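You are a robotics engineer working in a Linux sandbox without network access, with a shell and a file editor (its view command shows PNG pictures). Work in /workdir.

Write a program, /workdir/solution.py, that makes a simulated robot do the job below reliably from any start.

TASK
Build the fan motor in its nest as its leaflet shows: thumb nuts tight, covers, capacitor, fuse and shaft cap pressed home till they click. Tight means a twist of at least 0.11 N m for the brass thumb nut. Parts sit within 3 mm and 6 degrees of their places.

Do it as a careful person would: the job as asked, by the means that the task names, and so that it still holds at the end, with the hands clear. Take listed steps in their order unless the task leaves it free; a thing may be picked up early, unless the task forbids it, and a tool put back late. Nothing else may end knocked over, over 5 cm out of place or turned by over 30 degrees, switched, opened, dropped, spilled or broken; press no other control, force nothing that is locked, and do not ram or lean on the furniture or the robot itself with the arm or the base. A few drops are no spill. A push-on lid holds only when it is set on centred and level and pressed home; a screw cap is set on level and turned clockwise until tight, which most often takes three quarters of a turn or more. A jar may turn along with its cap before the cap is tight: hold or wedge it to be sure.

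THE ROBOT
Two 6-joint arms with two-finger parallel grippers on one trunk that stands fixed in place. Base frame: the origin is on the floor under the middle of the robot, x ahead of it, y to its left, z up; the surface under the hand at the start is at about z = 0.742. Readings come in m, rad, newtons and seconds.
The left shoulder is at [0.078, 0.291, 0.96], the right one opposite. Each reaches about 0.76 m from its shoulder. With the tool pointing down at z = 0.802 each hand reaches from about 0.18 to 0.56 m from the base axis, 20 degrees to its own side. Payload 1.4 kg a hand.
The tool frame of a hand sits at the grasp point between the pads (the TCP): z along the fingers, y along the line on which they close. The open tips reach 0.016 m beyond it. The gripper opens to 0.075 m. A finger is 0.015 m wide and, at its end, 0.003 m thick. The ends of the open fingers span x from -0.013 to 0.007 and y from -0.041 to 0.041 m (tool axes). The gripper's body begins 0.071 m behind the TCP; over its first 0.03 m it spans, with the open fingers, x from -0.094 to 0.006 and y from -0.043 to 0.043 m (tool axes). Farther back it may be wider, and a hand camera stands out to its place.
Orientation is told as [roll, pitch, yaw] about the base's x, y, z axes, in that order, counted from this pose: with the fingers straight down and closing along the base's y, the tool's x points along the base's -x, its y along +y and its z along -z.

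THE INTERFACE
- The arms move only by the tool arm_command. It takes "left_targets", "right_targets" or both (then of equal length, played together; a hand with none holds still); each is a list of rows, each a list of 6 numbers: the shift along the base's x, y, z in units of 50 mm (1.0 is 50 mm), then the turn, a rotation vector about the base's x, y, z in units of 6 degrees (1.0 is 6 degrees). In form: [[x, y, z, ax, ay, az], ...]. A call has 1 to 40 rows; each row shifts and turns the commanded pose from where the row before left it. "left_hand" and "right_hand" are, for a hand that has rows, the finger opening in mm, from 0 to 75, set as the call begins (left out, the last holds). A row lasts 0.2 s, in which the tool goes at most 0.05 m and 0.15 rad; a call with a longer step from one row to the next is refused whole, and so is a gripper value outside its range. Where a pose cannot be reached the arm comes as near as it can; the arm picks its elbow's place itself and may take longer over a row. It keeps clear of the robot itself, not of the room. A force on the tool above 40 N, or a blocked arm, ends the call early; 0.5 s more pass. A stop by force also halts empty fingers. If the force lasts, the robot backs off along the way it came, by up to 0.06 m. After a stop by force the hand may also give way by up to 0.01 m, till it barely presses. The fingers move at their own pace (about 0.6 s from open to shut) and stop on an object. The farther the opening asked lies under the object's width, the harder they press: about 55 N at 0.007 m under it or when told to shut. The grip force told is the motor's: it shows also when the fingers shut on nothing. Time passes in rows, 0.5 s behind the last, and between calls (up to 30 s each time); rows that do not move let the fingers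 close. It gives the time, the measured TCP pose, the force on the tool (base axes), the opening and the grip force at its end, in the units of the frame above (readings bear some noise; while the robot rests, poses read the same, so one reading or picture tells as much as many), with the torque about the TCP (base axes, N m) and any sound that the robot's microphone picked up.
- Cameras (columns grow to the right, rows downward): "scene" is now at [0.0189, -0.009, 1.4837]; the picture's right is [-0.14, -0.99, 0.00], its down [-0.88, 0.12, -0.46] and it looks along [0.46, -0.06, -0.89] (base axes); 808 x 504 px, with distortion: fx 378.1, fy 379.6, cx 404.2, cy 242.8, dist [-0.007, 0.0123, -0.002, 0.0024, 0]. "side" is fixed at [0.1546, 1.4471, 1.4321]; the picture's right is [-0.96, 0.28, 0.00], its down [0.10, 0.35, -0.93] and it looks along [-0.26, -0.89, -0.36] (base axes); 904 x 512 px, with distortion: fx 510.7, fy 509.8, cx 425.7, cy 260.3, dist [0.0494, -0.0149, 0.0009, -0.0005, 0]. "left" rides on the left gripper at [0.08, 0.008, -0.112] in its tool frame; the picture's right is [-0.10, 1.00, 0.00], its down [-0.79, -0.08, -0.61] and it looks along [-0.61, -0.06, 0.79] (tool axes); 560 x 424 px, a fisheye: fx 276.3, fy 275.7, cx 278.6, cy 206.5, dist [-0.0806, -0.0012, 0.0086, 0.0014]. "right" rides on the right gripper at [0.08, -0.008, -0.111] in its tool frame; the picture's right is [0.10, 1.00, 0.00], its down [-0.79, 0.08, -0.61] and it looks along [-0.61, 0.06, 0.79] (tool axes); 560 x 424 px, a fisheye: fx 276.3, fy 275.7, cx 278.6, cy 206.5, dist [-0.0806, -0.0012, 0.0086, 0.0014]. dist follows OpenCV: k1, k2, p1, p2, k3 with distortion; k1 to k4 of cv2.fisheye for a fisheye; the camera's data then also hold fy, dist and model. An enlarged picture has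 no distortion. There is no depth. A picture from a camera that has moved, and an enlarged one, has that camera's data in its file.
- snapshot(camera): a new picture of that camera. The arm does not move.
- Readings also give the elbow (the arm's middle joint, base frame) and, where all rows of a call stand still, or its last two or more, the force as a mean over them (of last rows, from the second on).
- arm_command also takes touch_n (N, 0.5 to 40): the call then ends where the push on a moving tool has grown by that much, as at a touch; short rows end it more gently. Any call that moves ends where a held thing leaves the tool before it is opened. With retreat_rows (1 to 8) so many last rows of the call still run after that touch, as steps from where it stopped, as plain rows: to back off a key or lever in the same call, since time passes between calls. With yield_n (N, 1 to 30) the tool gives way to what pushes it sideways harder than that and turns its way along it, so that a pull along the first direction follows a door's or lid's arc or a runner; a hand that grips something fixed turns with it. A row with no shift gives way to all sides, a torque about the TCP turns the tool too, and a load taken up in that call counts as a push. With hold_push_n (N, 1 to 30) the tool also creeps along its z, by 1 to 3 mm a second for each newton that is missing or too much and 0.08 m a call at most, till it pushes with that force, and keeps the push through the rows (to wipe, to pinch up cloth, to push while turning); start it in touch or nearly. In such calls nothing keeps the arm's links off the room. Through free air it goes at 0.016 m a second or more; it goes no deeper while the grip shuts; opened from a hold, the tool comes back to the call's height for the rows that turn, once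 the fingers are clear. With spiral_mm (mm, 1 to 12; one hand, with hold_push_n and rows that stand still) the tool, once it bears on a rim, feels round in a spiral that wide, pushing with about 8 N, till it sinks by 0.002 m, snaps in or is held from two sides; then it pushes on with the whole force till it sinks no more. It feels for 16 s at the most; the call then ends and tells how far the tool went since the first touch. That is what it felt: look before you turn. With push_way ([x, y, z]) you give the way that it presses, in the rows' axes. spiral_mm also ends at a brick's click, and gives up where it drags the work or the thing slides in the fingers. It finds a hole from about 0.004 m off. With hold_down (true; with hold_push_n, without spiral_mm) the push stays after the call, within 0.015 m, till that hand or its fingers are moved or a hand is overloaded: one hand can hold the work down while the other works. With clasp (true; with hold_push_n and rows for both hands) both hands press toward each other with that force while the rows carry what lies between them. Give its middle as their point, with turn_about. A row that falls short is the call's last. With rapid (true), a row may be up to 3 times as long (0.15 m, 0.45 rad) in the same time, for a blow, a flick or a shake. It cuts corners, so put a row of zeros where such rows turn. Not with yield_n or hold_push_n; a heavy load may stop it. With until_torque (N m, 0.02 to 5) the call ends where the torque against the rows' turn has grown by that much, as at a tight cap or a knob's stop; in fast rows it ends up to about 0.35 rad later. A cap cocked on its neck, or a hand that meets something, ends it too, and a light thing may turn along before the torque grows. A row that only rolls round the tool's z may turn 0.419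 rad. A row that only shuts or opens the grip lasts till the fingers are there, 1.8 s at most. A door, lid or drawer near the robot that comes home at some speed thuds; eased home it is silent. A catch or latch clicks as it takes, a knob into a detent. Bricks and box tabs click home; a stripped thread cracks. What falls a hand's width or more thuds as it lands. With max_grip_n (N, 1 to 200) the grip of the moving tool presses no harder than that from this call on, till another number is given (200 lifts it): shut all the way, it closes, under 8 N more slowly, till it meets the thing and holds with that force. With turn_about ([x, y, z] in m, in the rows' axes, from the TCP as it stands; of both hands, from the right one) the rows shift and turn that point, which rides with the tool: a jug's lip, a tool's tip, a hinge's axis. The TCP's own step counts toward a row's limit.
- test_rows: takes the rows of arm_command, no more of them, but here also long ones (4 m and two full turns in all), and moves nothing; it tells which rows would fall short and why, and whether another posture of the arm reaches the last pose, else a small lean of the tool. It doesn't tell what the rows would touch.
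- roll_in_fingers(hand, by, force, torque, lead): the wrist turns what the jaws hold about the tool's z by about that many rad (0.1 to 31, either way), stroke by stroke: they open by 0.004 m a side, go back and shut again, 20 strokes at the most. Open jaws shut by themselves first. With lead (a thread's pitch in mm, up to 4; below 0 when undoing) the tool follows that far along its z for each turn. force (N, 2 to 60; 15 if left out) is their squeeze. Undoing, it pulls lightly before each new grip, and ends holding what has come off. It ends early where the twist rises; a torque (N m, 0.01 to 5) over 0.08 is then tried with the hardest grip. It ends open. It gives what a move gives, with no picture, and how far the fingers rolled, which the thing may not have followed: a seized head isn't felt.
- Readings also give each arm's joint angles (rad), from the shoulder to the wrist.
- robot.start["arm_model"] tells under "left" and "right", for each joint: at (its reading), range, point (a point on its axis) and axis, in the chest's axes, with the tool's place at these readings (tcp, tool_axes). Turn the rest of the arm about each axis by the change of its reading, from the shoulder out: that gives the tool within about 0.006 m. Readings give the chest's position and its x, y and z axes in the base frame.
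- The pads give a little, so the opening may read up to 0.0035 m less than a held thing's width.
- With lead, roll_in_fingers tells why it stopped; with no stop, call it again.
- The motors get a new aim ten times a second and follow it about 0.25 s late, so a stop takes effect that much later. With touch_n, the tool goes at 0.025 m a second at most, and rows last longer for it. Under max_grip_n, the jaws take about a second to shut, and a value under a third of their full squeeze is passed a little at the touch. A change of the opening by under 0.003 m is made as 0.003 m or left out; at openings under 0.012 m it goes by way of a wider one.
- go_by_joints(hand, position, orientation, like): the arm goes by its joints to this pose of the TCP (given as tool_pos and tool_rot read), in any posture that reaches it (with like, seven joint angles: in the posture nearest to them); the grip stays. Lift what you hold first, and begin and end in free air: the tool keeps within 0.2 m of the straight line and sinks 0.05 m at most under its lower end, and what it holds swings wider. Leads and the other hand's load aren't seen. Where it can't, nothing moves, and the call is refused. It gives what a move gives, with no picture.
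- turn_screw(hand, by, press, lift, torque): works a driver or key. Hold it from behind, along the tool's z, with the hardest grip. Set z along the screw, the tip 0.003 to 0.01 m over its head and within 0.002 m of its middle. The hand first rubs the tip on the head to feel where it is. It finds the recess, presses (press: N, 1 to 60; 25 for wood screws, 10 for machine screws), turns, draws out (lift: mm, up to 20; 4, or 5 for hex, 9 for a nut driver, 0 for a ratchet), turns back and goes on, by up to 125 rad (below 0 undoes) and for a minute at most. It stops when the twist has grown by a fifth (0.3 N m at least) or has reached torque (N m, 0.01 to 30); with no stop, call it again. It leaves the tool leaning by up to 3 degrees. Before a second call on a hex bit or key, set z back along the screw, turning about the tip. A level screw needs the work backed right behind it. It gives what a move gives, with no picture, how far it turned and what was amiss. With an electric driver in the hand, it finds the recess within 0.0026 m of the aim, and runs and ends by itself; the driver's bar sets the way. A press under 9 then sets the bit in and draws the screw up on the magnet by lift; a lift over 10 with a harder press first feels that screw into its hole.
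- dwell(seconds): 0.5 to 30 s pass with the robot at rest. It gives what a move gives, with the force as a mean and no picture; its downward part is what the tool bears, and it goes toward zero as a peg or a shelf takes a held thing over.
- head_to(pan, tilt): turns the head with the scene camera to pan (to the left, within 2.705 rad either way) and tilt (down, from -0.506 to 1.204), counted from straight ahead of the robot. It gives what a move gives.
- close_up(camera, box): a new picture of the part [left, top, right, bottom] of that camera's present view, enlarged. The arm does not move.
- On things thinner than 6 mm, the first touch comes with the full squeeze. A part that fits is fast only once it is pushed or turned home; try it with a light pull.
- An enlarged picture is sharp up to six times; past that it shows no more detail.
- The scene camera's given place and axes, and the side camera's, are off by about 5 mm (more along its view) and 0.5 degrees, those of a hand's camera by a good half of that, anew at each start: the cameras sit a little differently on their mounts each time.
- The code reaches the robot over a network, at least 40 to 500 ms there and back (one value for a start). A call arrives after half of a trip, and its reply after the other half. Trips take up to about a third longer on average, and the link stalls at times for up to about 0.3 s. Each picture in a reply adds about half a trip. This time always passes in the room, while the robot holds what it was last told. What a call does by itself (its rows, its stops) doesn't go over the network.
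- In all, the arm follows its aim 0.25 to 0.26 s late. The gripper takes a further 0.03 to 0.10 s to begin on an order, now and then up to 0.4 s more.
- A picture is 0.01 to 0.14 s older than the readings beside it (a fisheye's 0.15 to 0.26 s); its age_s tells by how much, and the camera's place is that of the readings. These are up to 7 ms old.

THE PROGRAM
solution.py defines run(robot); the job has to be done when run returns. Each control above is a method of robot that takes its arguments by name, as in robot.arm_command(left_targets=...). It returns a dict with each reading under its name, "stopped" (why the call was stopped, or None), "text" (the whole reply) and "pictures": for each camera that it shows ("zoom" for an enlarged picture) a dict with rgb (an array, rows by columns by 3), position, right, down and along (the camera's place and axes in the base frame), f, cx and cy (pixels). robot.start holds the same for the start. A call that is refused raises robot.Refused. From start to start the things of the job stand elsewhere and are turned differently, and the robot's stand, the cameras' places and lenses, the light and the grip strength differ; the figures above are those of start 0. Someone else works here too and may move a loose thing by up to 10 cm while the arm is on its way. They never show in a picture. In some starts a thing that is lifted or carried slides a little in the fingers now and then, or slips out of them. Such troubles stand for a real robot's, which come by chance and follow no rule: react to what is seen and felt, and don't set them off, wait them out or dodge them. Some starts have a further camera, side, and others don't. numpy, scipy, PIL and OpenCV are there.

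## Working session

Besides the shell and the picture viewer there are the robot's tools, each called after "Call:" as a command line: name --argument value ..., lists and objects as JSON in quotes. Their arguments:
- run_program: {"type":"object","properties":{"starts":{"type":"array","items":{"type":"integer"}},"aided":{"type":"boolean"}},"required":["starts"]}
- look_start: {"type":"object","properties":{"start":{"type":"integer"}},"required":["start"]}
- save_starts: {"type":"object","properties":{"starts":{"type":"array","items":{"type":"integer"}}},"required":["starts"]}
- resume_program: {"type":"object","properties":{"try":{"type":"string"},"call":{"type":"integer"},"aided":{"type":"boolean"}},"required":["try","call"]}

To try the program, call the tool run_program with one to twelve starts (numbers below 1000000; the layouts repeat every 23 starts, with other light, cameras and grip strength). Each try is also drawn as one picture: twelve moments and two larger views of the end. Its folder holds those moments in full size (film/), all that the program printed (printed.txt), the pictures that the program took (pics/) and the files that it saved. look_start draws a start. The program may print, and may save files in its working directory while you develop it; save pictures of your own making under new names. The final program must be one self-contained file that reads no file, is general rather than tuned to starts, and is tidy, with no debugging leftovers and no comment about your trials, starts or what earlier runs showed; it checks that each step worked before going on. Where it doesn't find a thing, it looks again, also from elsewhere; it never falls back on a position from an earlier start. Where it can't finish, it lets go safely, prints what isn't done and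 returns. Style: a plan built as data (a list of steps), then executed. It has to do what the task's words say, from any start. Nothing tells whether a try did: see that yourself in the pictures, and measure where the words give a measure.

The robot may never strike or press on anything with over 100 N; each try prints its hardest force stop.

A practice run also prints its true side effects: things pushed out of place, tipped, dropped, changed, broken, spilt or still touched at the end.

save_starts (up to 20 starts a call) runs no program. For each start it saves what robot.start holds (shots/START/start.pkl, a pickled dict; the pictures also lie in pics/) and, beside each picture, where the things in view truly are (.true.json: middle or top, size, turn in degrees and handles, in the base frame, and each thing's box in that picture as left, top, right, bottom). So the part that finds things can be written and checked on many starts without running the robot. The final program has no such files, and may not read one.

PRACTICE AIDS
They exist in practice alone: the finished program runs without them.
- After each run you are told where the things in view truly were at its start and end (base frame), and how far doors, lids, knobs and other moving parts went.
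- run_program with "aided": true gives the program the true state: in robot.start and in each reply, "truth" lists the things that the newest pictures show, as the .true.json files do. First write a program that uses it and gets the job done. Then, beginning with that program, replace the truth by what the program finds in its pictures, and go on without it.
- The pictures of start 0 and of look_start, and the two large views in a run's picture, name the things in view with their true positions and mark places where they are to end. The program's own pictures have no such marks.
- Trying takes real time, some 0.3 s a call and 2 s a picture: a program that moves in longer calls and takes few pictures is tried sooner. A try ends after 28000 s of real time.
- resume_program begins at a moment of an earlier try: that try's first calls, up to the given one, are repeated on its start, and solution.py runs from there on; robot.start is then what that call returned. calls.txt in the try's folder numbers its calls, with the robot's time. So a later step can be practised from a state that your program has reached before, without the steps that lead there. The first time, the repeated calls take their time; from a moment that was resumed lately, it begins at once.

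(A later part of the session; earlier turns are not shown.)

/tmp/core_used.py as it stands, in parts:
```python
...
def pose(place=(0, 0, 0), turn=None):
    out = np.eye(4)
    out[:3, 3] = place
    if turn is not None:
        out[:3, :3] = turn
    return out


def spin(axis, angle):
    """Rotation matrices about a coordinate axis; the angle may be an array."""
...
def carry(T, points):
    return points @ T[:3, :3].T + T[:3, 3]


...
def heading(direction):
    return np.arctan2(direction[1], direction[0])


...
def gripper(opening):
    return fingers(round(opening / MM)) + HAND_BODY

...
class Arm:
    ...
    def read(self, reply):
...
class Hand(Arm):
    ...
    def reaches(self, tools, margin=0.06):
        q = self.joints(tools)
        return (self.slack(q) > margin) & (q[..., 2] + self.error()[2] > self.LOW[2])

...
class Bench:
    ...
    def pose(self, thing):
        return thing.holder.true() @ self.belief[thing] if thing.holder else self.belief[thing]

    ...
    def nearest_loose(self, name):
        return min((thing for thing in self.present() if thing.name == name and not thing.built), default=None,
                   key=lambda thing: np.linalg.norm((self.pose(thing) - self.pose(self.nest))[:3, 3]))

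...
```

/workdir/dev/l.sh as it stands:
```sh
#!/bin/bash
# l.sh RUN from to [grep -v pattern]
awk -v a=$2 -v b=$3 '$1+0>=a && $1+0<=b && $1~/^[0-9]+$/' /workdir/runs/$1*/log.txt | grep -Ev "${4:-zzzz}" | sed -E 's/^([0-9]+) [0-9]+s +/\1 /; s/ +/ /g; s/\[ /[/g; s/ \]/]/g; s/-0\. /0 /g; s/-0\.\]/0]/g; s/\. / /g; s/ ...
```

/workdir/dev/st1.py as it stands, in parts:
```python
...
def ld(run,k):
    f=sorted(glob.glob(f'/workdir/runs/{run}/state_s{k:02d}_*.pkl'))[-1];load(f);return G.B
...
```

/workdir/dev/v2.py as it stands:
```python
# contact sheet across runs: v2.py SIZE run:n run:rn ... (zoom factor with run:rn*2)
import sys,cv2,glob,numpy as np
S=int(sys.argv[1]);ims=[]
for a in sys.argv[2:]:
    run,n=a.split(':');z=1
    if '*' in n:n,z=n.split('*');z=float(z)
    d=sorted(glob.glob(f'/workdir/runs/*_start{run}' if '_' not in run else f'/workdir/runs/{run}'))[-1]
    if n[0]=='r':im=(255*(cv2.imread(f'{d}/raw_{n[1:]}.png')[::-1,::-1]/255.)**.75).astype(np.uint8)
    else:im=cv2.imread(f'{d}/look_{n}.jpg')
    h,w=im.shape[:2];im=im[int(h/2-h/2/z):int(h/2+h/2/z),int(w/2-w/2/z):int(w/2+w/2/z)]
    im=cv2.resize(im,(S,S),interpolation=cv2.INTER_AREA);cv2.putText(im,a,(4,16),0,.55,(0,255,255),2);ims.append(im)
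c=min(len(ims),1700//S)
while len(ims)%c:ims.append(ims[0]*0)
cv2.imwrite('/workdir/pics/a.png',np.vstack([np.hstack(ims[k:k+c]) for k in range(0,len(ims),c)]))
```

```bash
cd /workdir; bash dev/l.sh 053_start173 1260 1400 'stand' | cut -c1-170
```

```text
1260 r withdraw.glide 10 tcp [411 -133.6 818.6] F [-0.3 0.3 -0.9] w65.7 g0 
1260 PLAN nut None
1260 PLAN nut None
1260 PLAN nut None
1260 PLAN nut None
1260 PLAN nut right pitch 45>45 final True cost 16.2 open 26 goal at [-154.9 -138 -0.8] tilt [-0.1 0.2] yaw 105.2
1262 r travel.settle 32 tcp [735.9 -165.7 823.5] F [-1 -0.8 0] w26.7 g0 
1263 see nut ok sup 0.84 n129 d [2.4 3.3 1.6] [0 -0.2 0.1] at [232.3 108.9 -0.8] tilt [0.1 0.3] yaw 45.2
1264 r approach.settle 16 tcp [740.6 -162.9 829.1] F [1.2 0.9 0.1] w26.7 g0 
1265 see nut ok sup 0.87 n128 d [0.8 -1.7 -0.1] [0 0 -0.1] at [232.7 108.8 -0.8] tilt [0.1 0.3] yaw 45.2
1266 r approach.settle 16 tcp [738.1 -164 822.1] F [1.3 1.1 -0.6] w26.7 g0 
1267 see nut ok sup 0.85 n134 d [0.5 -0.5 0.1] [0 0 0] at [232.9 108.8 -0.8] tilt [0.1 0.3] yaw 45.2
1268 r descend.glide 15 tcp [752.8 -144.6 783.7] F [-2.8 -1.1 0.3] w26.7 g0 
1269 see nut ok sup 0.77 n192 d [0.9 -0.8 2.7] [0 -0.2 -0.1] at [233.1 108.7 -0.8] tilt [0.1 0.3] yaw 45.2
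1270 r descend.glide 4 tcp [757.1 -146.8 779.9] F [-3.1 -0.3 1.2] w26.7 g0 
1271 r home_in.nudge 2 tcp [761.7 -146.9 782.8] F [-0.4 0.6 1.1] w26.7 g0 
1272 r home_in.nudge 2 tcp [758.3 -145.8 775.4] F [-2.3 -0.6 0.7] w26.7 g0 
1273 r descend.glide 5 tcp [769.3 -154 772.6] F [-3.7 -0.3 2.4] w26.7 g0 
1274 r home_in.nudge 2 tcp [771.9 -152.2 772.6] F [-4.4 -0.7 3.9] w26.7 g0 
1276 see nut ok sup 0.77 n222 d [-2.9 0.2 8.2] [0 -0.4 0.2] at [232.1 106.9 -0.8] tilt [0.1 0.4] yaw 45.3
1276 MISS [4.3 -3.7 -1.4] [201 1565 -1079 37 216 -1130] [-3 26 -13 -1 9 -5]
1277 r take.grip 7 tcp [773.1 -154.4 763.1] F [1.1 0.8 0.8] w10.9 g12 
1278 r take.let_go 2 tcp [773.2 -153.7 763.6] F [1.3 0.6 0.4] w10.9 g12 
1279 r let_go.grip 2 tcp [773.4 -154 764] F [2.5 -0.7 -0.4] w18.6 g0 
1280 r withdraw.glide 10 tcp [750.2 -139.8 786.3] F [2.1 -0.3 -0.6] w18.6 g0 
1280 PRINT Trouble: the fingers did not close on the nut
1281 r clear_hands.park 32 tcp [97.2 -518.9 993.8] F [0.7 -0.2 -0.4] w18.6 g0 
1285 SURVEY lost []
1285 PLAN nut None
1285 PLAN nut None
1285 PLAN nut None
1285 PLAN nut None
1285 PLAN nut right pitch 45>45 final True cost 16.4 open 26 goal at [-112.3 -166.1 -0.8] tilt [-0.4 0.1] yaw 125.3
1288 r travel.settle 46 tcp [734.6 -149.2 841.9] F [0.9 0.5 -0.6] w26.7 g0 
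1289 see nut ok sup 0.85 n104 d [8.6 -3.2 2.7] [0.3 -1.1 -0.2] at [233.4 107.3 -0.8] tilt [0 0.3] yaw 45.3
1290 r approach.settle 16 tcp [735.5 -151.3 840.8] F [-1.2 -0.4 -0.4] w26.7 g0 
1291 see nut ok sup 0.85 n115 d [2.8 0.1 -1.7] [0.1 -0.2 0] at [233.6 107.7 -0.8] tilt [0 0.2] yaw 45.3
1292 r descend.glide 19 tcp [758 -167.7 785.4] F [0.7 0.4 0.2] w26.7 g0 
1293 see nut ok sup 0.83 n185 d [3.9 0.1 3.5] [0.2 -0.4 0.1] at [233.8 108.2 -0.8] tilt [0 0.2] yaw 45.4
1294 r descend.glide 4 tcp [761.6 -164.7 780.7] F [-3.8 -0.3 1.2] w26.7 g0 
1295 r home_in.nudge 2 tcp [760.3 -162.2 779.4] F [0.9 1 0.8] w26.7 g0 
1296 r home_in.nudge 2 tcp [759 -163.5 775.9] F [3.1 0.3 -0.4] w26.7 g0 
1297 r descend.glide 6 tcp [771.4 -155.8 773.6] F [-1.9 -0.5 0.9] w26.7 g0 
1298 r home_in.nudge 2 tcp [771.5 -155.6 771.5] F [-2.7 0.2 5.8] w26.7 g0 
1300 see nut ok sup 0.73 n215 d [-0.9 0.2 7.2] [0 -0.4 -0.3] at [233.4 107.6 -0.8] tilt [0.1 0.3] yaw 45.4
1300 MISS [2.5 2.2 -2] [216 1595 -1154 111 -352 1210] [2 26 24 39 11 -1]
1301 r take.grip 7 tcp [768.8 -155.2 760.6] F [-1.7 -0.4 3.6] w10.9 g20 
1302 r take.let_go 2 tcp [770.1 -156 763.5] F [-1.4 -1.1 -0.3] w10.9 g20 
1303 r let_go.grip 2 tcp [770.9 -154.9 765.1] F [-0.9 0.2 0.7] w18.9 g0 
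1304 r withdraw.glide 10 tcp [751 -173 790.4] F [3 1.3 -1.8] w18.9 g0 
1304 PRINT Trouble: the fingers did not close on the nut
1305 r clear_hands.park 34 tcp [93.9 -516.4 995.9] F [0.7 -0.4 0.5] w18.9 g0 
1309 SURVEY lost []
```

```bash
cd /workdir; python dev/v2.py 800 053_start173:1275 053_start173:1299
```

```text
(no output)
```

View /workdir/pics/a.png

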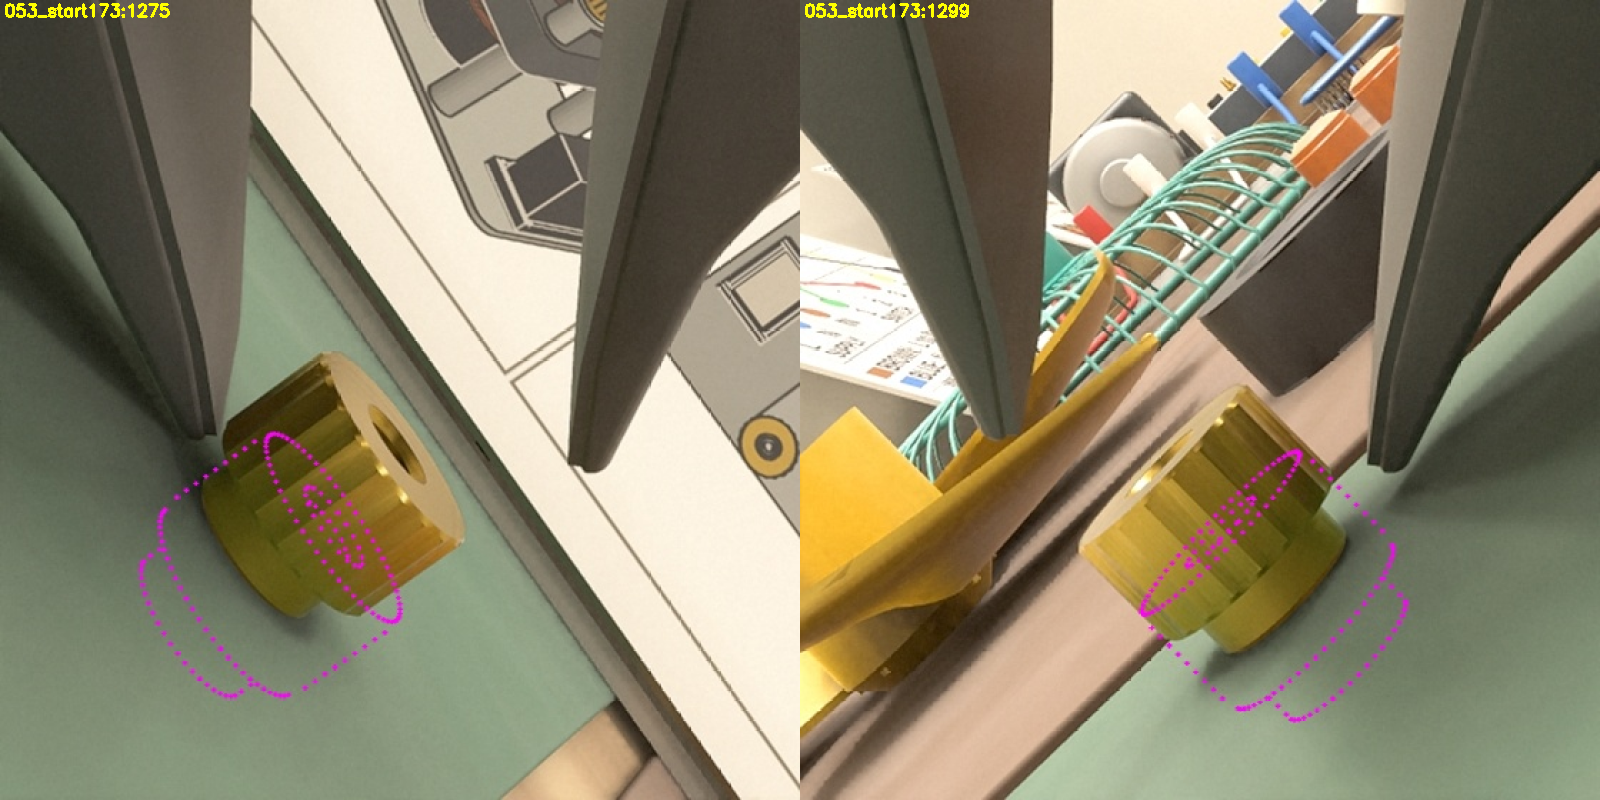

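```bash
cd /workdir; cd dev; cat > r3.py <<'E'
from st1 import *
B=ld('053_start173',27)
t=B.nearest_loose('nut');T=B.pose(t);h=B.hands[1]
kind=t.kind;yaw0=heading(T[:3,3]-h.base);P=carry(T,kind.corners);mid=carry(T,kind.bulk.middle)
print(np.linalg.norm((T[:3,3]-h.base)[:2]))
for roll in (25,35,42,50,58,66,75,90):
    best=None
    for lean in range(50,76):
      for dy in range(-32,33,4):
        turn=spin(2,yaw0+dy*DEG)@spin(1,-lean*DEG)@DOWN@spin(2,roll*DEG)
        L=(P-mid)@turn;y=L[:,1];w=np.ptp(y)
        c=np.array([L[y<y.min()+2e-4].mean(0),L[y>y.max()-2e-4].mean(0)])
        G_=np.vstack([s.corners for s in gripper(w)]);isf=G_[:,2]>-.03
        X,Z=np.meshgrid(np.arange(-10,11.),np.arange(-10,16.));O=np.c_[-X.ravel()*MM,np.full(X.size,c[:,1].mean()),-Z.ravel()*MM-10*MM]
        tools=np.array([pose(mid+turn@o,turn) for o in O])
        z=(G_@turn[2])[None]+tools[:,2,3,None]-TABLE_Z
        ok=(z[:,isf].min(1)>0)&(z[:,~isf].min(1)>3*MM)&h.reaches(tools,0.0)
        C_=c[None]-O[:,None]
        m=np.minimum(np.minimum(16*MM-C_[...,2],6.5*MM-C_[...,0]),C_[...,0]+5.5*MM+np.maximum(0,16*MM-C_[...,2])*.8).min(1)
        m[~ok]=-1
        k=m.argmax()
        if best is None or m[k]>best[0]:best=m[k],lean,dy,round(w*1e3,1),np.round(C_[k]*1e3,1).tolist(),round(turn[2,1],2)
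    print(roll,'margin %.1f'%(best[0]*1e3),best[1:])
E
timeout 500 python r3.py
```

```text
0.7426312287815475
25 margin -1000.0 (50, -32, np.float64(19.8), [[-8.6, -9.9, 0.9], [-11.4, 9.9, -0.9]], np.float64(0.32))
35 margin -1000.0 (50, -32, np.float64(20.2), [[-9.5, -10.1, 0.5], [-10.5, 10.1, -0.5]], np.float64(0.44))
42 margin -1000.0 (50, -32, np.float64(20.1), [[-9.4, -10.0, 1.0], [-9.7, 10.0, 0.4]], np.float64(0.51))
50 margin -6.5 (64, -16, np.float64(20.3), [[11.6, -10.1, 22.5], [11.9, 10.1, 22.0]], np.float64(0.69))
58 margin -5.0 (64, -8, np.float64(20.2), [[9.6, -10.1, 19.8], [11.5, 10.1, 20.9]], np.float64(0.76))
66 margin -6.3 (60, -16, np.float64(20.2), [[8.5, -10.1, 20.8], [12.1, 10.1, 22.3]], np.float64(0.79))
75 margin -9.1 (58, -20, np.float64(20.1), [[10.2, -10.0, 20.7], [11.2, 10.0, 25.1]], np.float64(0.82))
90 margin -10.0 (55, -12, np.float64(19.9), [[5.9, -9.9, 22.0], [6.1, 9.9, 26.0]], np.float64(0.82))
```

```bash
cd /workdir; python - <<'E'
import glob,re
for d in sorted(glob.glob('runs/04[07]_start*')+glob.glob('runs/038_start*')):
    L=open(d+'/log.txt').read().split('==== STEP ')
    out=[]
    for s in L[1:]:
        k=int(s.split()[0])
        if k in(3,5):
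            p=re.findall(r'PLAN \w+ (\w)\w+ pitch \S+>(\S+) final True .*?tilt \[(.*?)\]',s)
            out.append('%s %s'%(k,p and (p[-1][0],p[-1][1],p[-1][2].split()[0]))+(' snap' if 'snap' in s else ''))
        if k in(4,6):
            n=s.count('thumb.rub');out.append(('thumb%d'%n if n else '')+(' snap' if 'snap' in s else '')+(' TROUBLE' if 'Trouble' in s else '')+' |')
    n=int(d.split('start')[1]);print(d[5:8],n,'L%d'%(n%23),*out)
E
```

```text
038 120 L5 3 ('r', '7', '-0.') snap  | 5 ('r', '8', '0.') snap  |
038 122 L7 3 ('l', '54', '0.') snap  | 5 ('r', '40', '8.') thumb1 snap |
038 123 L8 3 ('l', '33', '0.') snap  | 5 ('r', '61', '-0.') snap  |
038 125 L10 3 ('r', '53', '0.') snap  | 5 ('r', '20', '8.') thumb1 snap |
038 126 L11 3 ('l', '27', '-0.') snap  | 5 ('r', '53', '-0.') snap  |
038 127 L12 3 ('l', '29', '-0.') snap  | 5 ('r', '33', '8.') thumb1 snap |
038 129 L14 3 ('l', '35', '0.') snap  | 5 ('r', '59', '-0.') snap  |
038 130 L15 3 ('l', '28', '0.') snap  | 5 ('r', '32', '0.') snap  |
038 131 L16 3 ('r', '52', '-0.') snap  | 5 []
038 132 L17 3 ('l', '30', '-0.') snap  | 5 ('r', '20', '8.') thumb1 snap |
038 133 L18 3 ('l', '29', '-0.') thumb3 | 5 ('l', '8', '0.') snap  |
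038 134 L19 3 ('l', '54', '0.') snap  | 5 ('r', '43', '8.') thumb1 snap |
040 140 L2 3 ('l', '29', '-0.') snap  | 5 ('r', '22', '8.') thumb1 snap |
040 143 L5 3 ('r', '6', '-0.') snap  | 5 ('r', '8', '-0.') snap  |
040 146 L8 3 ('l', '32', '0.') snap  | 5 ('r', '61', '-0.') snap  |
040 150 L12 3 ('l', '29', '-0.') snap  | 5 ('r', '32', '8.') thumb1 snap |
040 151 L13 3 ('l', '32', '-0.') snap  | 5 ('r', '36', '8.') thumb7 snap TROUBLE |
040 152 L14 3 ('l', '35', '0.') thumb1 TROUBLE | 5 ('r', '58', '-0.') snap  |
040 154 L16 3 ('r', '53', '-0.') snap  | 5 ('r', '20', '8.') thumb1 snap |
040 155 L17 3 ('l', '29', '-0.') snap  | 5 ('r', '24', '8.') thumb1 snap |
040 157 L19 3 ('l', '53', '56.8') 5 ('r', '48', '8.')
040 158 L20 3 ('l', '29', '-0.') snap  | 5 ('r', '30', '8.') thumb7 snap TROUBLE |
040 159 L21 3 ('l', '28', '-0.') snap  | 5 ('l', '12', '0.') snap  |
040 160 L22 3 ('r', '5', '-0.') snap  | 5 ('r', '32', '8.') thumb1 snap |
047 161 L0 3 ('l', '30', '-0.') snap  | 5 ('r', '57', '-0.') snap  |
047 163 L2 3 ('l', '29', '-0.') snap  | 5 ('r', '21', '8.') thumb1 snap |
047 166 L5 3 ('r', '6', '-0.') snap  | 5 ('r', '9', '-0.') snap  |
047 168 L7 3 ('l', '32', '-0.') snap  | 5 ('r', '39', '8.') thumb1 snap |
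047 171 L10 3 ('r', '54', '0.') snap  | 5 ('r', '28', '8.') thumb1 snap |
047 173 L12 3 ('l', '28', '-0.') snap  | 5 ('r', '28', '8.') thumb1 snap |
047 174 L13 3 ('l', '29', '-0.') snap  | 5 ('r', '36', '8.') thumb1 snap |
047 175 L14 3 ('l', '54', '0.') snap  | 5 ('r', '52', '-0.') snap  |
047 180 L19 3 ('l', '29', '-0.') snap  | 5 ('r', '55', '8.') thumb2 TROUBLE |
047 181 L20 3 ('l', '29', '-0.') snap  | 5 ('r', '28', '8.') thumb1 snap |
047 182 L21 3 ('l', '30', '0.') snap  | 5 ('l', '12', '0.') snap  |
047 183 L22 3 ('r', '3', '-0.') snap  | 5 ('r', '28', '8.') thumb1 snap |
```

```bash
cd /workdir; bash dev/l.sh 047_start180 195 232 'xxxx' | cut -c1-170; bash dev/l.sh 047_start180 520 560 'xxxx' | cut -c1-170
```

```text
195 see nest ok sup 0.76 n375 d [-0.5 0.4 -0.7] [0 0 0] 
196 see capacitor ok sup 0.67 n187 d [0.1 0.4 0.1] [-0.5 -0.6 0.2] at [67.2 -0.4 24.3] tilt [7.3 0.1] yaw 0.1
196 see nest ok sup 0.68 n567 d [-0.1 0.1 0.4] [-0.2 0 -0.1] 
197 r home_in.nudge 2 at [66.1 1.4 25.6] tilt [7.4 -0.4] yaw 0.4 F [0.4 -0.5 0] w17.0 g55 
198 r home_in.nudge 2 at [68.2 0.3 24.7] tilt [7.3 -0.1] yaw 0.1 F [1.2 0.3 0] w17.0 g55 
199 r home_in.nudge 2 at [64.7 -1.5 22.5] tilt [7.7 0.3] yaw 0.6 F [-1.3 -1.7 -0.1] w17.0 g55 
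200 r enter.glide 4 at [68.1 2.5 20] tilt [7.7 -0.7] yaw 0.1 F [-0.2 -0.4 1.5] w17.0 g55 
201 r enter.rub 15 at [65.4 -2.2 13.4] tilt [8 0.5] yaw -0.2 F [0.7 -0.1 1.8] w17.0 g55 
202 see nest ok sup 0.79 n324 d [-0.6 0.4 -1.1] [0 0 0] 
203 see capacitor ok sup 0.66 n94 d [1.1 1.1 -0.1] [-0.2 0.3 0] at [66.1 -1.2 14.4] tilt [8.1 0.7] yaw -0.2
203 see nest ok sup 0.61 n498 d [-0.1 -0.3 0.6] [-0.2 0 -0.3] 
204 r release.let_go 2 tcp [583.3 94.1 785] F [1.8 2 -0.6] w17.0 g55 
205 r let_go.grip 2 tcp [582.6 95 784.6] F [1.6 0.2 -0.6] w31.0 g0 
206 r withdraw.glide 4 tcp [581.8 94.5 791.1] F [0.6 0.2 -0.6] w31.0 g0 
207 r withdraw.glide 4 tcp [584.1 94.2 800.9] F [0.6 0.3 -0.9] w31.0 g0 
208 r withdraw.glide 4 tcp [581.6 95.5 807.5] F [1.5 1.5 -0.7] w31.0 g0 
209 r inspect.settle 16 tcp [583.3 96.6 809.1] F [-0.5 0 -0.7] w31.0 g0 
210 see nest ok sup 0.75 n386 d [1 -0.3 0] [0.1 -0.1 -0.1] 
211 see capacitor ok sup 0.68 n286 d [-0.1 -0.3 1.8] [0.5 0.2 -0.9] at [66 -0.1 14.8] tilt [0.5 -0.2] yaw -0.9
211 ==== STEP 6 press the capacitor home
212 r thumb.settle 16 tcp [583.5 98.5 807.4] F [-0.5 -1 -0.2] w31.0 g0 
213 r thumb.grip 2 tcp [583.6 98.4 807.4] F [1.1 -0.1 -0.2] w0.0 g42 
214 see nest ok sup 0.75 n446 d [-0.3 0.5 -0.1] [0.1 0 0] 
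215 r thumb.rub 18 tcp [583.7 99.4 801.4] F [0.4 -0.3 0.8] w0.0 g42 
216 r press.push 3 tcp [582.8 99.9 800.2] F [0.2 0.8 3] w0.0 g42 
217 r press.push 3 tcp [582.2 99.1 797.4] F [1.1 1.4 7.7] w0.0 g42 
218 r press.push 3 tcp [580.4 97.9 793.8] F [2 1.3 11.4] w0.0 g42 
219 r press.push 3 tcp [579.4 96.6 791.5] F [-0.8 -1.1 15.2] w0.0 g42 
220 STOPPED stopped in row 3 (right hand): the force on the tool passed its limit at 78 N (the readings are from after the stop); the commanded pose i
221 r press.push 3 tcp [574.4 75.9 773.2] F [-0.2 -0.7 1.2] w0.3 g1 
222 r press.push 4 tcp [575.7 78.6 776.3] F [-3.5 -4.1 0.6] w0.0 g0 
223 r thumb.grip 2 tcp [579.7 91.3 785.3] F [-0.8 -1.3 0] w24.0 g0 
224 r thumb.glide 11 tcp [585.2 99.6 822.4] F [-0.3 -1.3 -0.3] w24.0 g0 
225 r inspect.settle 16 tcp [585.7 98.8 822.6] F [-1 -0.5 -0.1] w24.0 g0 
226 see nest ok sup 0.69 n463 d [0.6 -0.7 -0.3] [0.1 -0.1 0.1] 
227 see capacitor NO sup 0.27 n169 d [1.9 -4.3 -3.2] [6.7 3.9 -1.4] at [66 0 13] tilt [0 0] yaw 0.0
227 see capacitor NO sup 0.32 n212 d [0.4 -7.9 -3.8] [5.1 -3.5 -2.3] at [66 0 13] tilt [0 0] yaw 0.0
228 r thumb.settle 17 tcp [593.3 100.5 812.5] F [1 0.2 -0.2] w24.0 g0 
229 r thumb.grip 2 tcp [593.6 100.1 812.4] F [1.9 0.4 -0.3] w0.0 g42 
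230 see nest ok sup 0.70 n445 d [0.1 -0.4 0.3] [0 0 0.1] 
231 r thumb.rub 18 tcp [587.9 96.3 795.9] F [-1.1 -0.5 0] w0.0 g41 
232 r press.push 3 tcp [579.3 92.3 777.5] F [1.3 0.3 -0.2] w0.0 g42 
520 l let_go.grip 2 tcp [537.9 155.3 827.9] F [-0.6 0.2 -0.5] w75.0 g0 
521 l withdraw.glide 8 tcp [539.9 154.5 853.5] F [-0.4 -0.5 -0.6] w75.0 g0 
522 l inspect.settle 16 tcp [541.2 152.9 853.9] F [-1.1 -0.4 -0.2] w75.0 g0 
523 see nest ok sup 0.70 n348 d [-0.6 0 -0.6] [-0.1 0 0.3] 
524 see stator ok sup 0.80 n297 d [-0.9 -0.6 -0.3] [0.1 0.4 -0.2] at [-0.3 -1.1 37.7] tilt [0.4 0.2] yaw 89.8
524 ==== STEP 17 set the rotor in
524 PLAN rotor right pitch 88>88 final True cost 16.4 open 22 goal at [0 0 14.3] tilt [0 0] yaw 0.0
525 l travel.park 25 tcp [97.9 533.5 998.7] F [0.6 0.9 0.5] w75.0 g0 
528 r travel.settle 49 tcp [729.2 4.2 944.4] F [-0.1 -0.2 0] w22.0 g0 
529 see rotor ok sup 0.68 n65 d [15 -2.5 12.2] [-0.1 -1.5 -0.9] at [256.7 75.9 0] tilt [-0.2 0.2] yaw 43.8
530 r approach.settle 17 tcp [736 5 949] F [0.4 0.2 -0.3] w22.0 g0 
531 see rotor NO sup 0.43 n47 d [1.9 -5.2 -0.6] [-0.1 0 -0.4] at [256.7 75.9 0] tilt [-0.2 0.2] yaw 43.8
531 see rotor NO sup 0.43 n47 d [0.1 -6.4 -0.7] [-0.1 -0.1 0.1] at [256.7 75.9 0] tilt [-0.2 0.2] yaw 43.8
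531 PRINT Trouble: the rotor is not where it was
532 r clear_hands.park 34 tcp [111.9 -498.3 1000.9] F [0.1 -0.7 0.7] w22.0 g0 
536 SURVEY lost []
536 PLAN rotor right pitch 88>88 final True cost 16.4 open 22 goal at [0 0 14.3] tilt [0 0] yaw -0.0
539 r travel.settle 49 tcp [728 4.3 941.3] F [0.4 0 -0.4] w22.0 g0 
540 see rotor ok sup 0.74 n53 d [12.1 -2.2 -2] [-0.7 -0.1 -0.3] at [257.1 77.9 -0.1] tilt [-0.2 0.3] yaw 44.4
541 r approach.settle 17 tcp [737.4 5.3 943.2] F [0.7 0 -0.7] w22.0 g0 
542 see rotor NO sup 0.44 n54 d [1.2 -2.9 -0.4] [0.2 0.3 -0.4] at [257.1 77.9 -0.1] tilt [-0.2 0.3] yaw 44.4
542 see rotor NO sup 0.41 n56 d [-5.9 -7.3 -0.9] [0.6 0.2 0] at [257.1 77.9 -0.1] tilt [-0.2 0.3] yaw 44.4
542 PRINT Trouble: the rotor is not where it was
543 r clear_hands.park 34 tcp [112.6 -499.5 1000.9] F [0.1 -2.1 0.6] w22.0 g0 
547 SURVEY lost ['rotor']
550 l travel.settle 43 tcp [610.7 105.1 846.1] F [0.1 -0.4 -0.1] w75.0 g0 
551 PLAN rotor right pitch -18>56 final True cost 14.3 open 22 goal at [0 0 14.3] tilt [0 0] yaw -0.0
552 l travel.park 28 tcp [97.6 532.8 998.7] F [0.6 1.3 1] w75.0 g0 
555 r travel.settle 43 tcp [670.5 -166.7 848.2] F [0.2 1.1 0.5] w22.0 g0 
556 see rotor NO sup 0.35 n121 d [-11.4 -2 -17.5] [-0.6 1.8 -4.6] at [358.3 4.1 26.1] tilt [-2.5 -57.1] yaw -94.5
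556 see rotor NO sup 0.40 n119 d [13.1 -10.4 12.5] [0.7 -1.7 0.7] at [358.3 4.1 26.1] tilt [-2.5 -57.1] yaw -94.5
556 PRINT Trouble: the rotor is not where it was
557 r clear_hands.park 28 tcp [110.3 -498.7 1000.7] F [0.6 -0.5 0.2] w22.0 g0 
```

```bash
cd /workdir; python dev/v2.py 420 047_start180:529 047_start180:531 047_start180:540 047_start180:542; cat src/30_vision.py | sed -n 1,175p
```

```text
# ---------------------------------------------------------------- fitting solids to a picture

def camera_of(picture):
    axes = np.array([picture["right"], picture["down"], picture["along"]]).T
    return pose(picture["position"], Rotation.from_matrix(axes).as_matrix())


def in_sight(eye, points, bodies):
    """Which points no body hides from the eye."""
    seen = np.ones(len(points), bool)
    for solids, T in bodies:
        back = inverse(T)
        start, local = carry(back, eye), carry(back, points)
        for solid in solids:
            seen[seen] = ~solid.hides(start, local[seen], 0.9 * MM)
    return seen


class View:
    """An enlarged picture, the pose of its camera, and the doubt where the table is in it. Bodies are pairs of solids and a pose."""

    TONES = np.array([[0.33, 0.34, 0.33], [0.9, -0.9, 0.0], [0.35, 0.35, -0.7]], np.float32)
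    RIM = 48

    def __init__(self, picture, camera, doubt=spread(0, 0)):
        self.rgb, self.f = picture["rgb"], picture["f"]
        self.centre = np.array([picture["cx"], picture["cy"]])
        self.size = np.array(self.rgb.shape[1::-1])
        self.camera, self.doubt = camera, doubt
        exposure = np.float32(np.clip(95 / (np.median(self.rgb[::4, ::4].mean(-1)) + 1), 0.9, 2))
        self.tones = cv2.GaussianBlur(self.rgb * exposure, (0, 0), 1.0) @ self.TONES.T
        self.responses = {}

    @property
    def eye(self):
        return self.camera[:3, 3]

    def depth(self, points):
        return (points - self.eye) @ self.camera[:3, 2]

    def project(self, points):
        local = (points - self.eye) @ self.camera[:3, :3]
        return self.centre + self.f * local[..., :2] / np.maximum(local[..., 2:], 1e-3)

    def holds(self, pixels, margin=0):
        return ((pixels > margin) & (pixels < self.size - 1 - margin)).all(-1)

    def onto_level(self, pixels, z):
        rays = np.concatenate([(pixels - self.centre) / self.f, np.ones_like(pixels[..., :1])], -1)
        rays = rays @ self.camera[:3, :3].T
        return self.eye + rays * (z - self.eye[2]) / rays[..., 2:]

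    @staticmethod
    def sample(image, pixels):
        grid = pixels.astype(np.float32).reshape(len(pixels), -1, 2)
        out = cv2.remap(image, grid, None, cv2.INTER_LINEAR, borderMode=cv2.BORDER_REPLICATE)
        return out.reshape(pixels.shape[:-1] + image.shape[2:])

    def visible(self, points, bodies):
        seen = self.holds(self.project(points), 4)
        seen[seen] = in_sight(self.eye, points[seen], bodies)
        return seen

    def silhouette(self, bodies):
        mask = np.zeros(self.rgb.shape[:2], np.uint8)
        for solids, T in bodies:
            for solid in solids:
                corners = carry(T, solid.corners)
                corners = corners[self.depth(corners) > 0.01]
                if len(corners) > 2:
                    cv2.fillConvexPoly(mask, cv2.convexHull(self.project(corners).round().astype(np.int32)), 1)
        return mask

    def marked(self, kind, T, others):
        """How well the picture bears out the kind's marks, if it has this pose."""
        score = 0.0
        for mark in kind.marks:
            pairs = carry(T, mark.pairs * MM)
            weight = min(1, 2.5 * T[:3, :3] @ mark.normal @ unit(self.eye - pairs[0].mean(0)) - 0.5)
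            seen = weight > 0 and self.visible(pairs[0], others)
            if np.mean(seen) > 0.5:
                a, b = self.sample(self.tones, self.project(pairs[:, seen]))[..., 0]
                contrast = np.percentile(np.abs(a - b) / (np.maximum(a, b) + 20), 85)
                score += weight * mark.sign * np.log(np.clip(contrast / mark.level, 0.3, 4))
        return score

    def right_way_round(self, kind, T, others, lead=0.0):
        """Of the ways in which a marked thing could rest within the same outline, the one that its marks show, and by what lead."""
        ways = 4 if kind.square else 2
        turned = [kind.turned_over(T, 2 * np.pi * k / ways) for k in range(ways)]
        fits = [self.fit([(kind.solids, one)], others, carry(T, kind.middle), spread(2, 2), 4 * MM) for one in turned]
        scores = np.array([self.marked(kind, fit.motion @ one, others) + 5 * fit.support for fit, one in zip(fits, turned)])
        scores[0] += lead
        return turned[scores.argmax()] if scores.argmax() else T, np.ptp(np.sort(scores)[-2:])

    def edges(self, bodies, others=(), gap=7):
        """Points and tangents of the visible edges of the bodies, some `gap` pixels apart."""
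        points, tangents = [np.zeros((0, 3))], [np.zeros((0, 3))]
        for solids, T in bodies:
            eye = carry(inverse(T), self.eye)
            for solid in solids:
                step = gap * max(np.linalg.norm(solid.middle - eye), 0.05) / self.f
                p, t = solid.edges(eye, min(step, max(4 * MM, solid.radius / 4)))
                points.append(carry(T, p))
                tangents.append(t @ T[:3, :3].T)
        points, tangents = np.vstack(points), np.vstack(tangents)
        seen = self.visible(points, [*bodies, *others])
        return points[seen], tangents[seen]

    def normals(self, points, tangents):
        pixels = self.project(points)
        along = unit(self.project(points + 1e-4 * tangents) - pixels)
        return pixels, along @ np.array([[0, 1], [-1, 0]])

    def crossings(self, pixels, normals, reach):
        """Offsets and weights of the picture's edges along each normal."""
        steps = np.arange(-reach - 2, reach + 3)
        along = normals @ np.array([[0, -1], [1, 0]])
        grid = (pixels[:, None, None] + steps[None, :, None, None] * normals[:, None, None]
                + np.array([-2.5, 0, 2.5])[None, None, :, None] * along[:, None, None])
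        strip = self.sample(self.tones, grid)
        profile = strip.mean(2)
        slope = np.linalg.norm(profile[:, 2:] - profile[:, :-2], axis=-1) / 2
        sideways = np.linalg.norm(strip[:, 2:-2, 2] - strip[:, 2:-2, 0], axis=-1) / 5
        left, mid, right = slope[:, :-2], slope[:, 1:-1], slope[:, 2:]
        peak = (mid > left) & (mid >= right)
        offsets = steps[2:-2] + np.where(peak, (right - left) / np.maximum(2 * (2 * mid - left - right), 1e-6), 0)
        weights = peak * mid ** 2 / (mid ** 2 + 3.0 ** 2 + (3 * sideways) ** 2) * (mid / (mid + 6)) ** 0.5
        return offsets, weights

    def slopes(self, shrink):
        """The products xx, xy and yy of the picture's slopes, after shrinking it by a whole factor."""
        w, h = self.size // shrink
        products = np.zeros((3, h, w), np.float32)
        for k in range(3):
            tone = cv2.resize(self.tones[:h * shrink, :w * shrink, k], (w, h), interpolation=cv2.INTER_AREA)
            dx, dy = (cv2.Sobel(tone, cv2.CV_32F, order, 1 - order, scale=1 / 8) for order in (1, 0))
            for product, a, b in zip(products, (dx, dx, dy), (dx, dy, dy)):
                product += a * b
        return products

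    def response(self, shrink):
        """Edge strength in eight directions on the shrunk picture."""
        if shrink not in self.responses:
            xx, xy, yy = self.slopes(shrink)
            ways = spin(2, np.arange(8) * np.pi / 8)[:, :2, 0].tolist()
            maps = (((a * a * xx + 2 * a * b * xy + b * b * yy) / (xx + yy + 16)) ** 3 for a, b in ways)
            self.responses[shrink] = [np.pad(np.int8(np.rint(127 * (m - 0.7 * cv2.blur(m, (9, 9))))), self.RIM) for m in maps]
        return self.responses[shrink]

    def shifts(self, bodies, others, about, prior, reach, count=3):
        """The best few twists, pure shifts within reach, that lay the edges on the picture's; with scores."""
        points, tangents = self.edges(bodies, others, 8)
        if len(points) < 8:
            return [(0.0, np.zeros(6))]
        scale = np.median(self.depth(points)) / self.f
        shrink = int(np.clip(round(reach / scale / 16), 1, 5))
        r = min(int(reach / scale / shrink) + 1, self.RIM - 1)
        pixels, normals = self.normals(points, tangents)
        maps = self.response(shrink)
        bins = np.round(heading(normals.T) / (np.pi / 8)).astype(int) % 8
        score = np.zeros((2 * r + 1, 2 * r + 1), np.float32)
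        for (u, v), b in zip(((pixels + 0.5) / shrink).astype(int) + self.RIM - r, bins):
            score += maps[b][v:v + 2 * r + 1, u:u + 2 * r + 1]
        rows, cols = np.nonzero(score == cv2.dilate(score, np.ones((5, 5))))
        order = np.argsort(-score[rows, cols])[:count]
        ray = (about - self.eye) / self.depth(about)
        across = self.camera[:3, :2] - np.outer(self.camera[:3, 2], ray @ self.camera[:3, :2])
        blend = prior[:3, :3] @ across @ np.linalg.inv(across.T @ prior[:3, :3] @ across) * scale * shrink
        return [(score[v, u] / len(points) ** 0.7, np.r_[blend @ [u - r, v - r], 0, 0, 0])
                for v, u in zip(rows[order], cols[order]) if score[v, u] >= min(0.6 * score.max(), score.max())]

    def settle(self, bodies, others, about, prior, twist, widths):
        """Draws the bodies' edges onto the picture's, from a twist, with ever narrower windows."""
```

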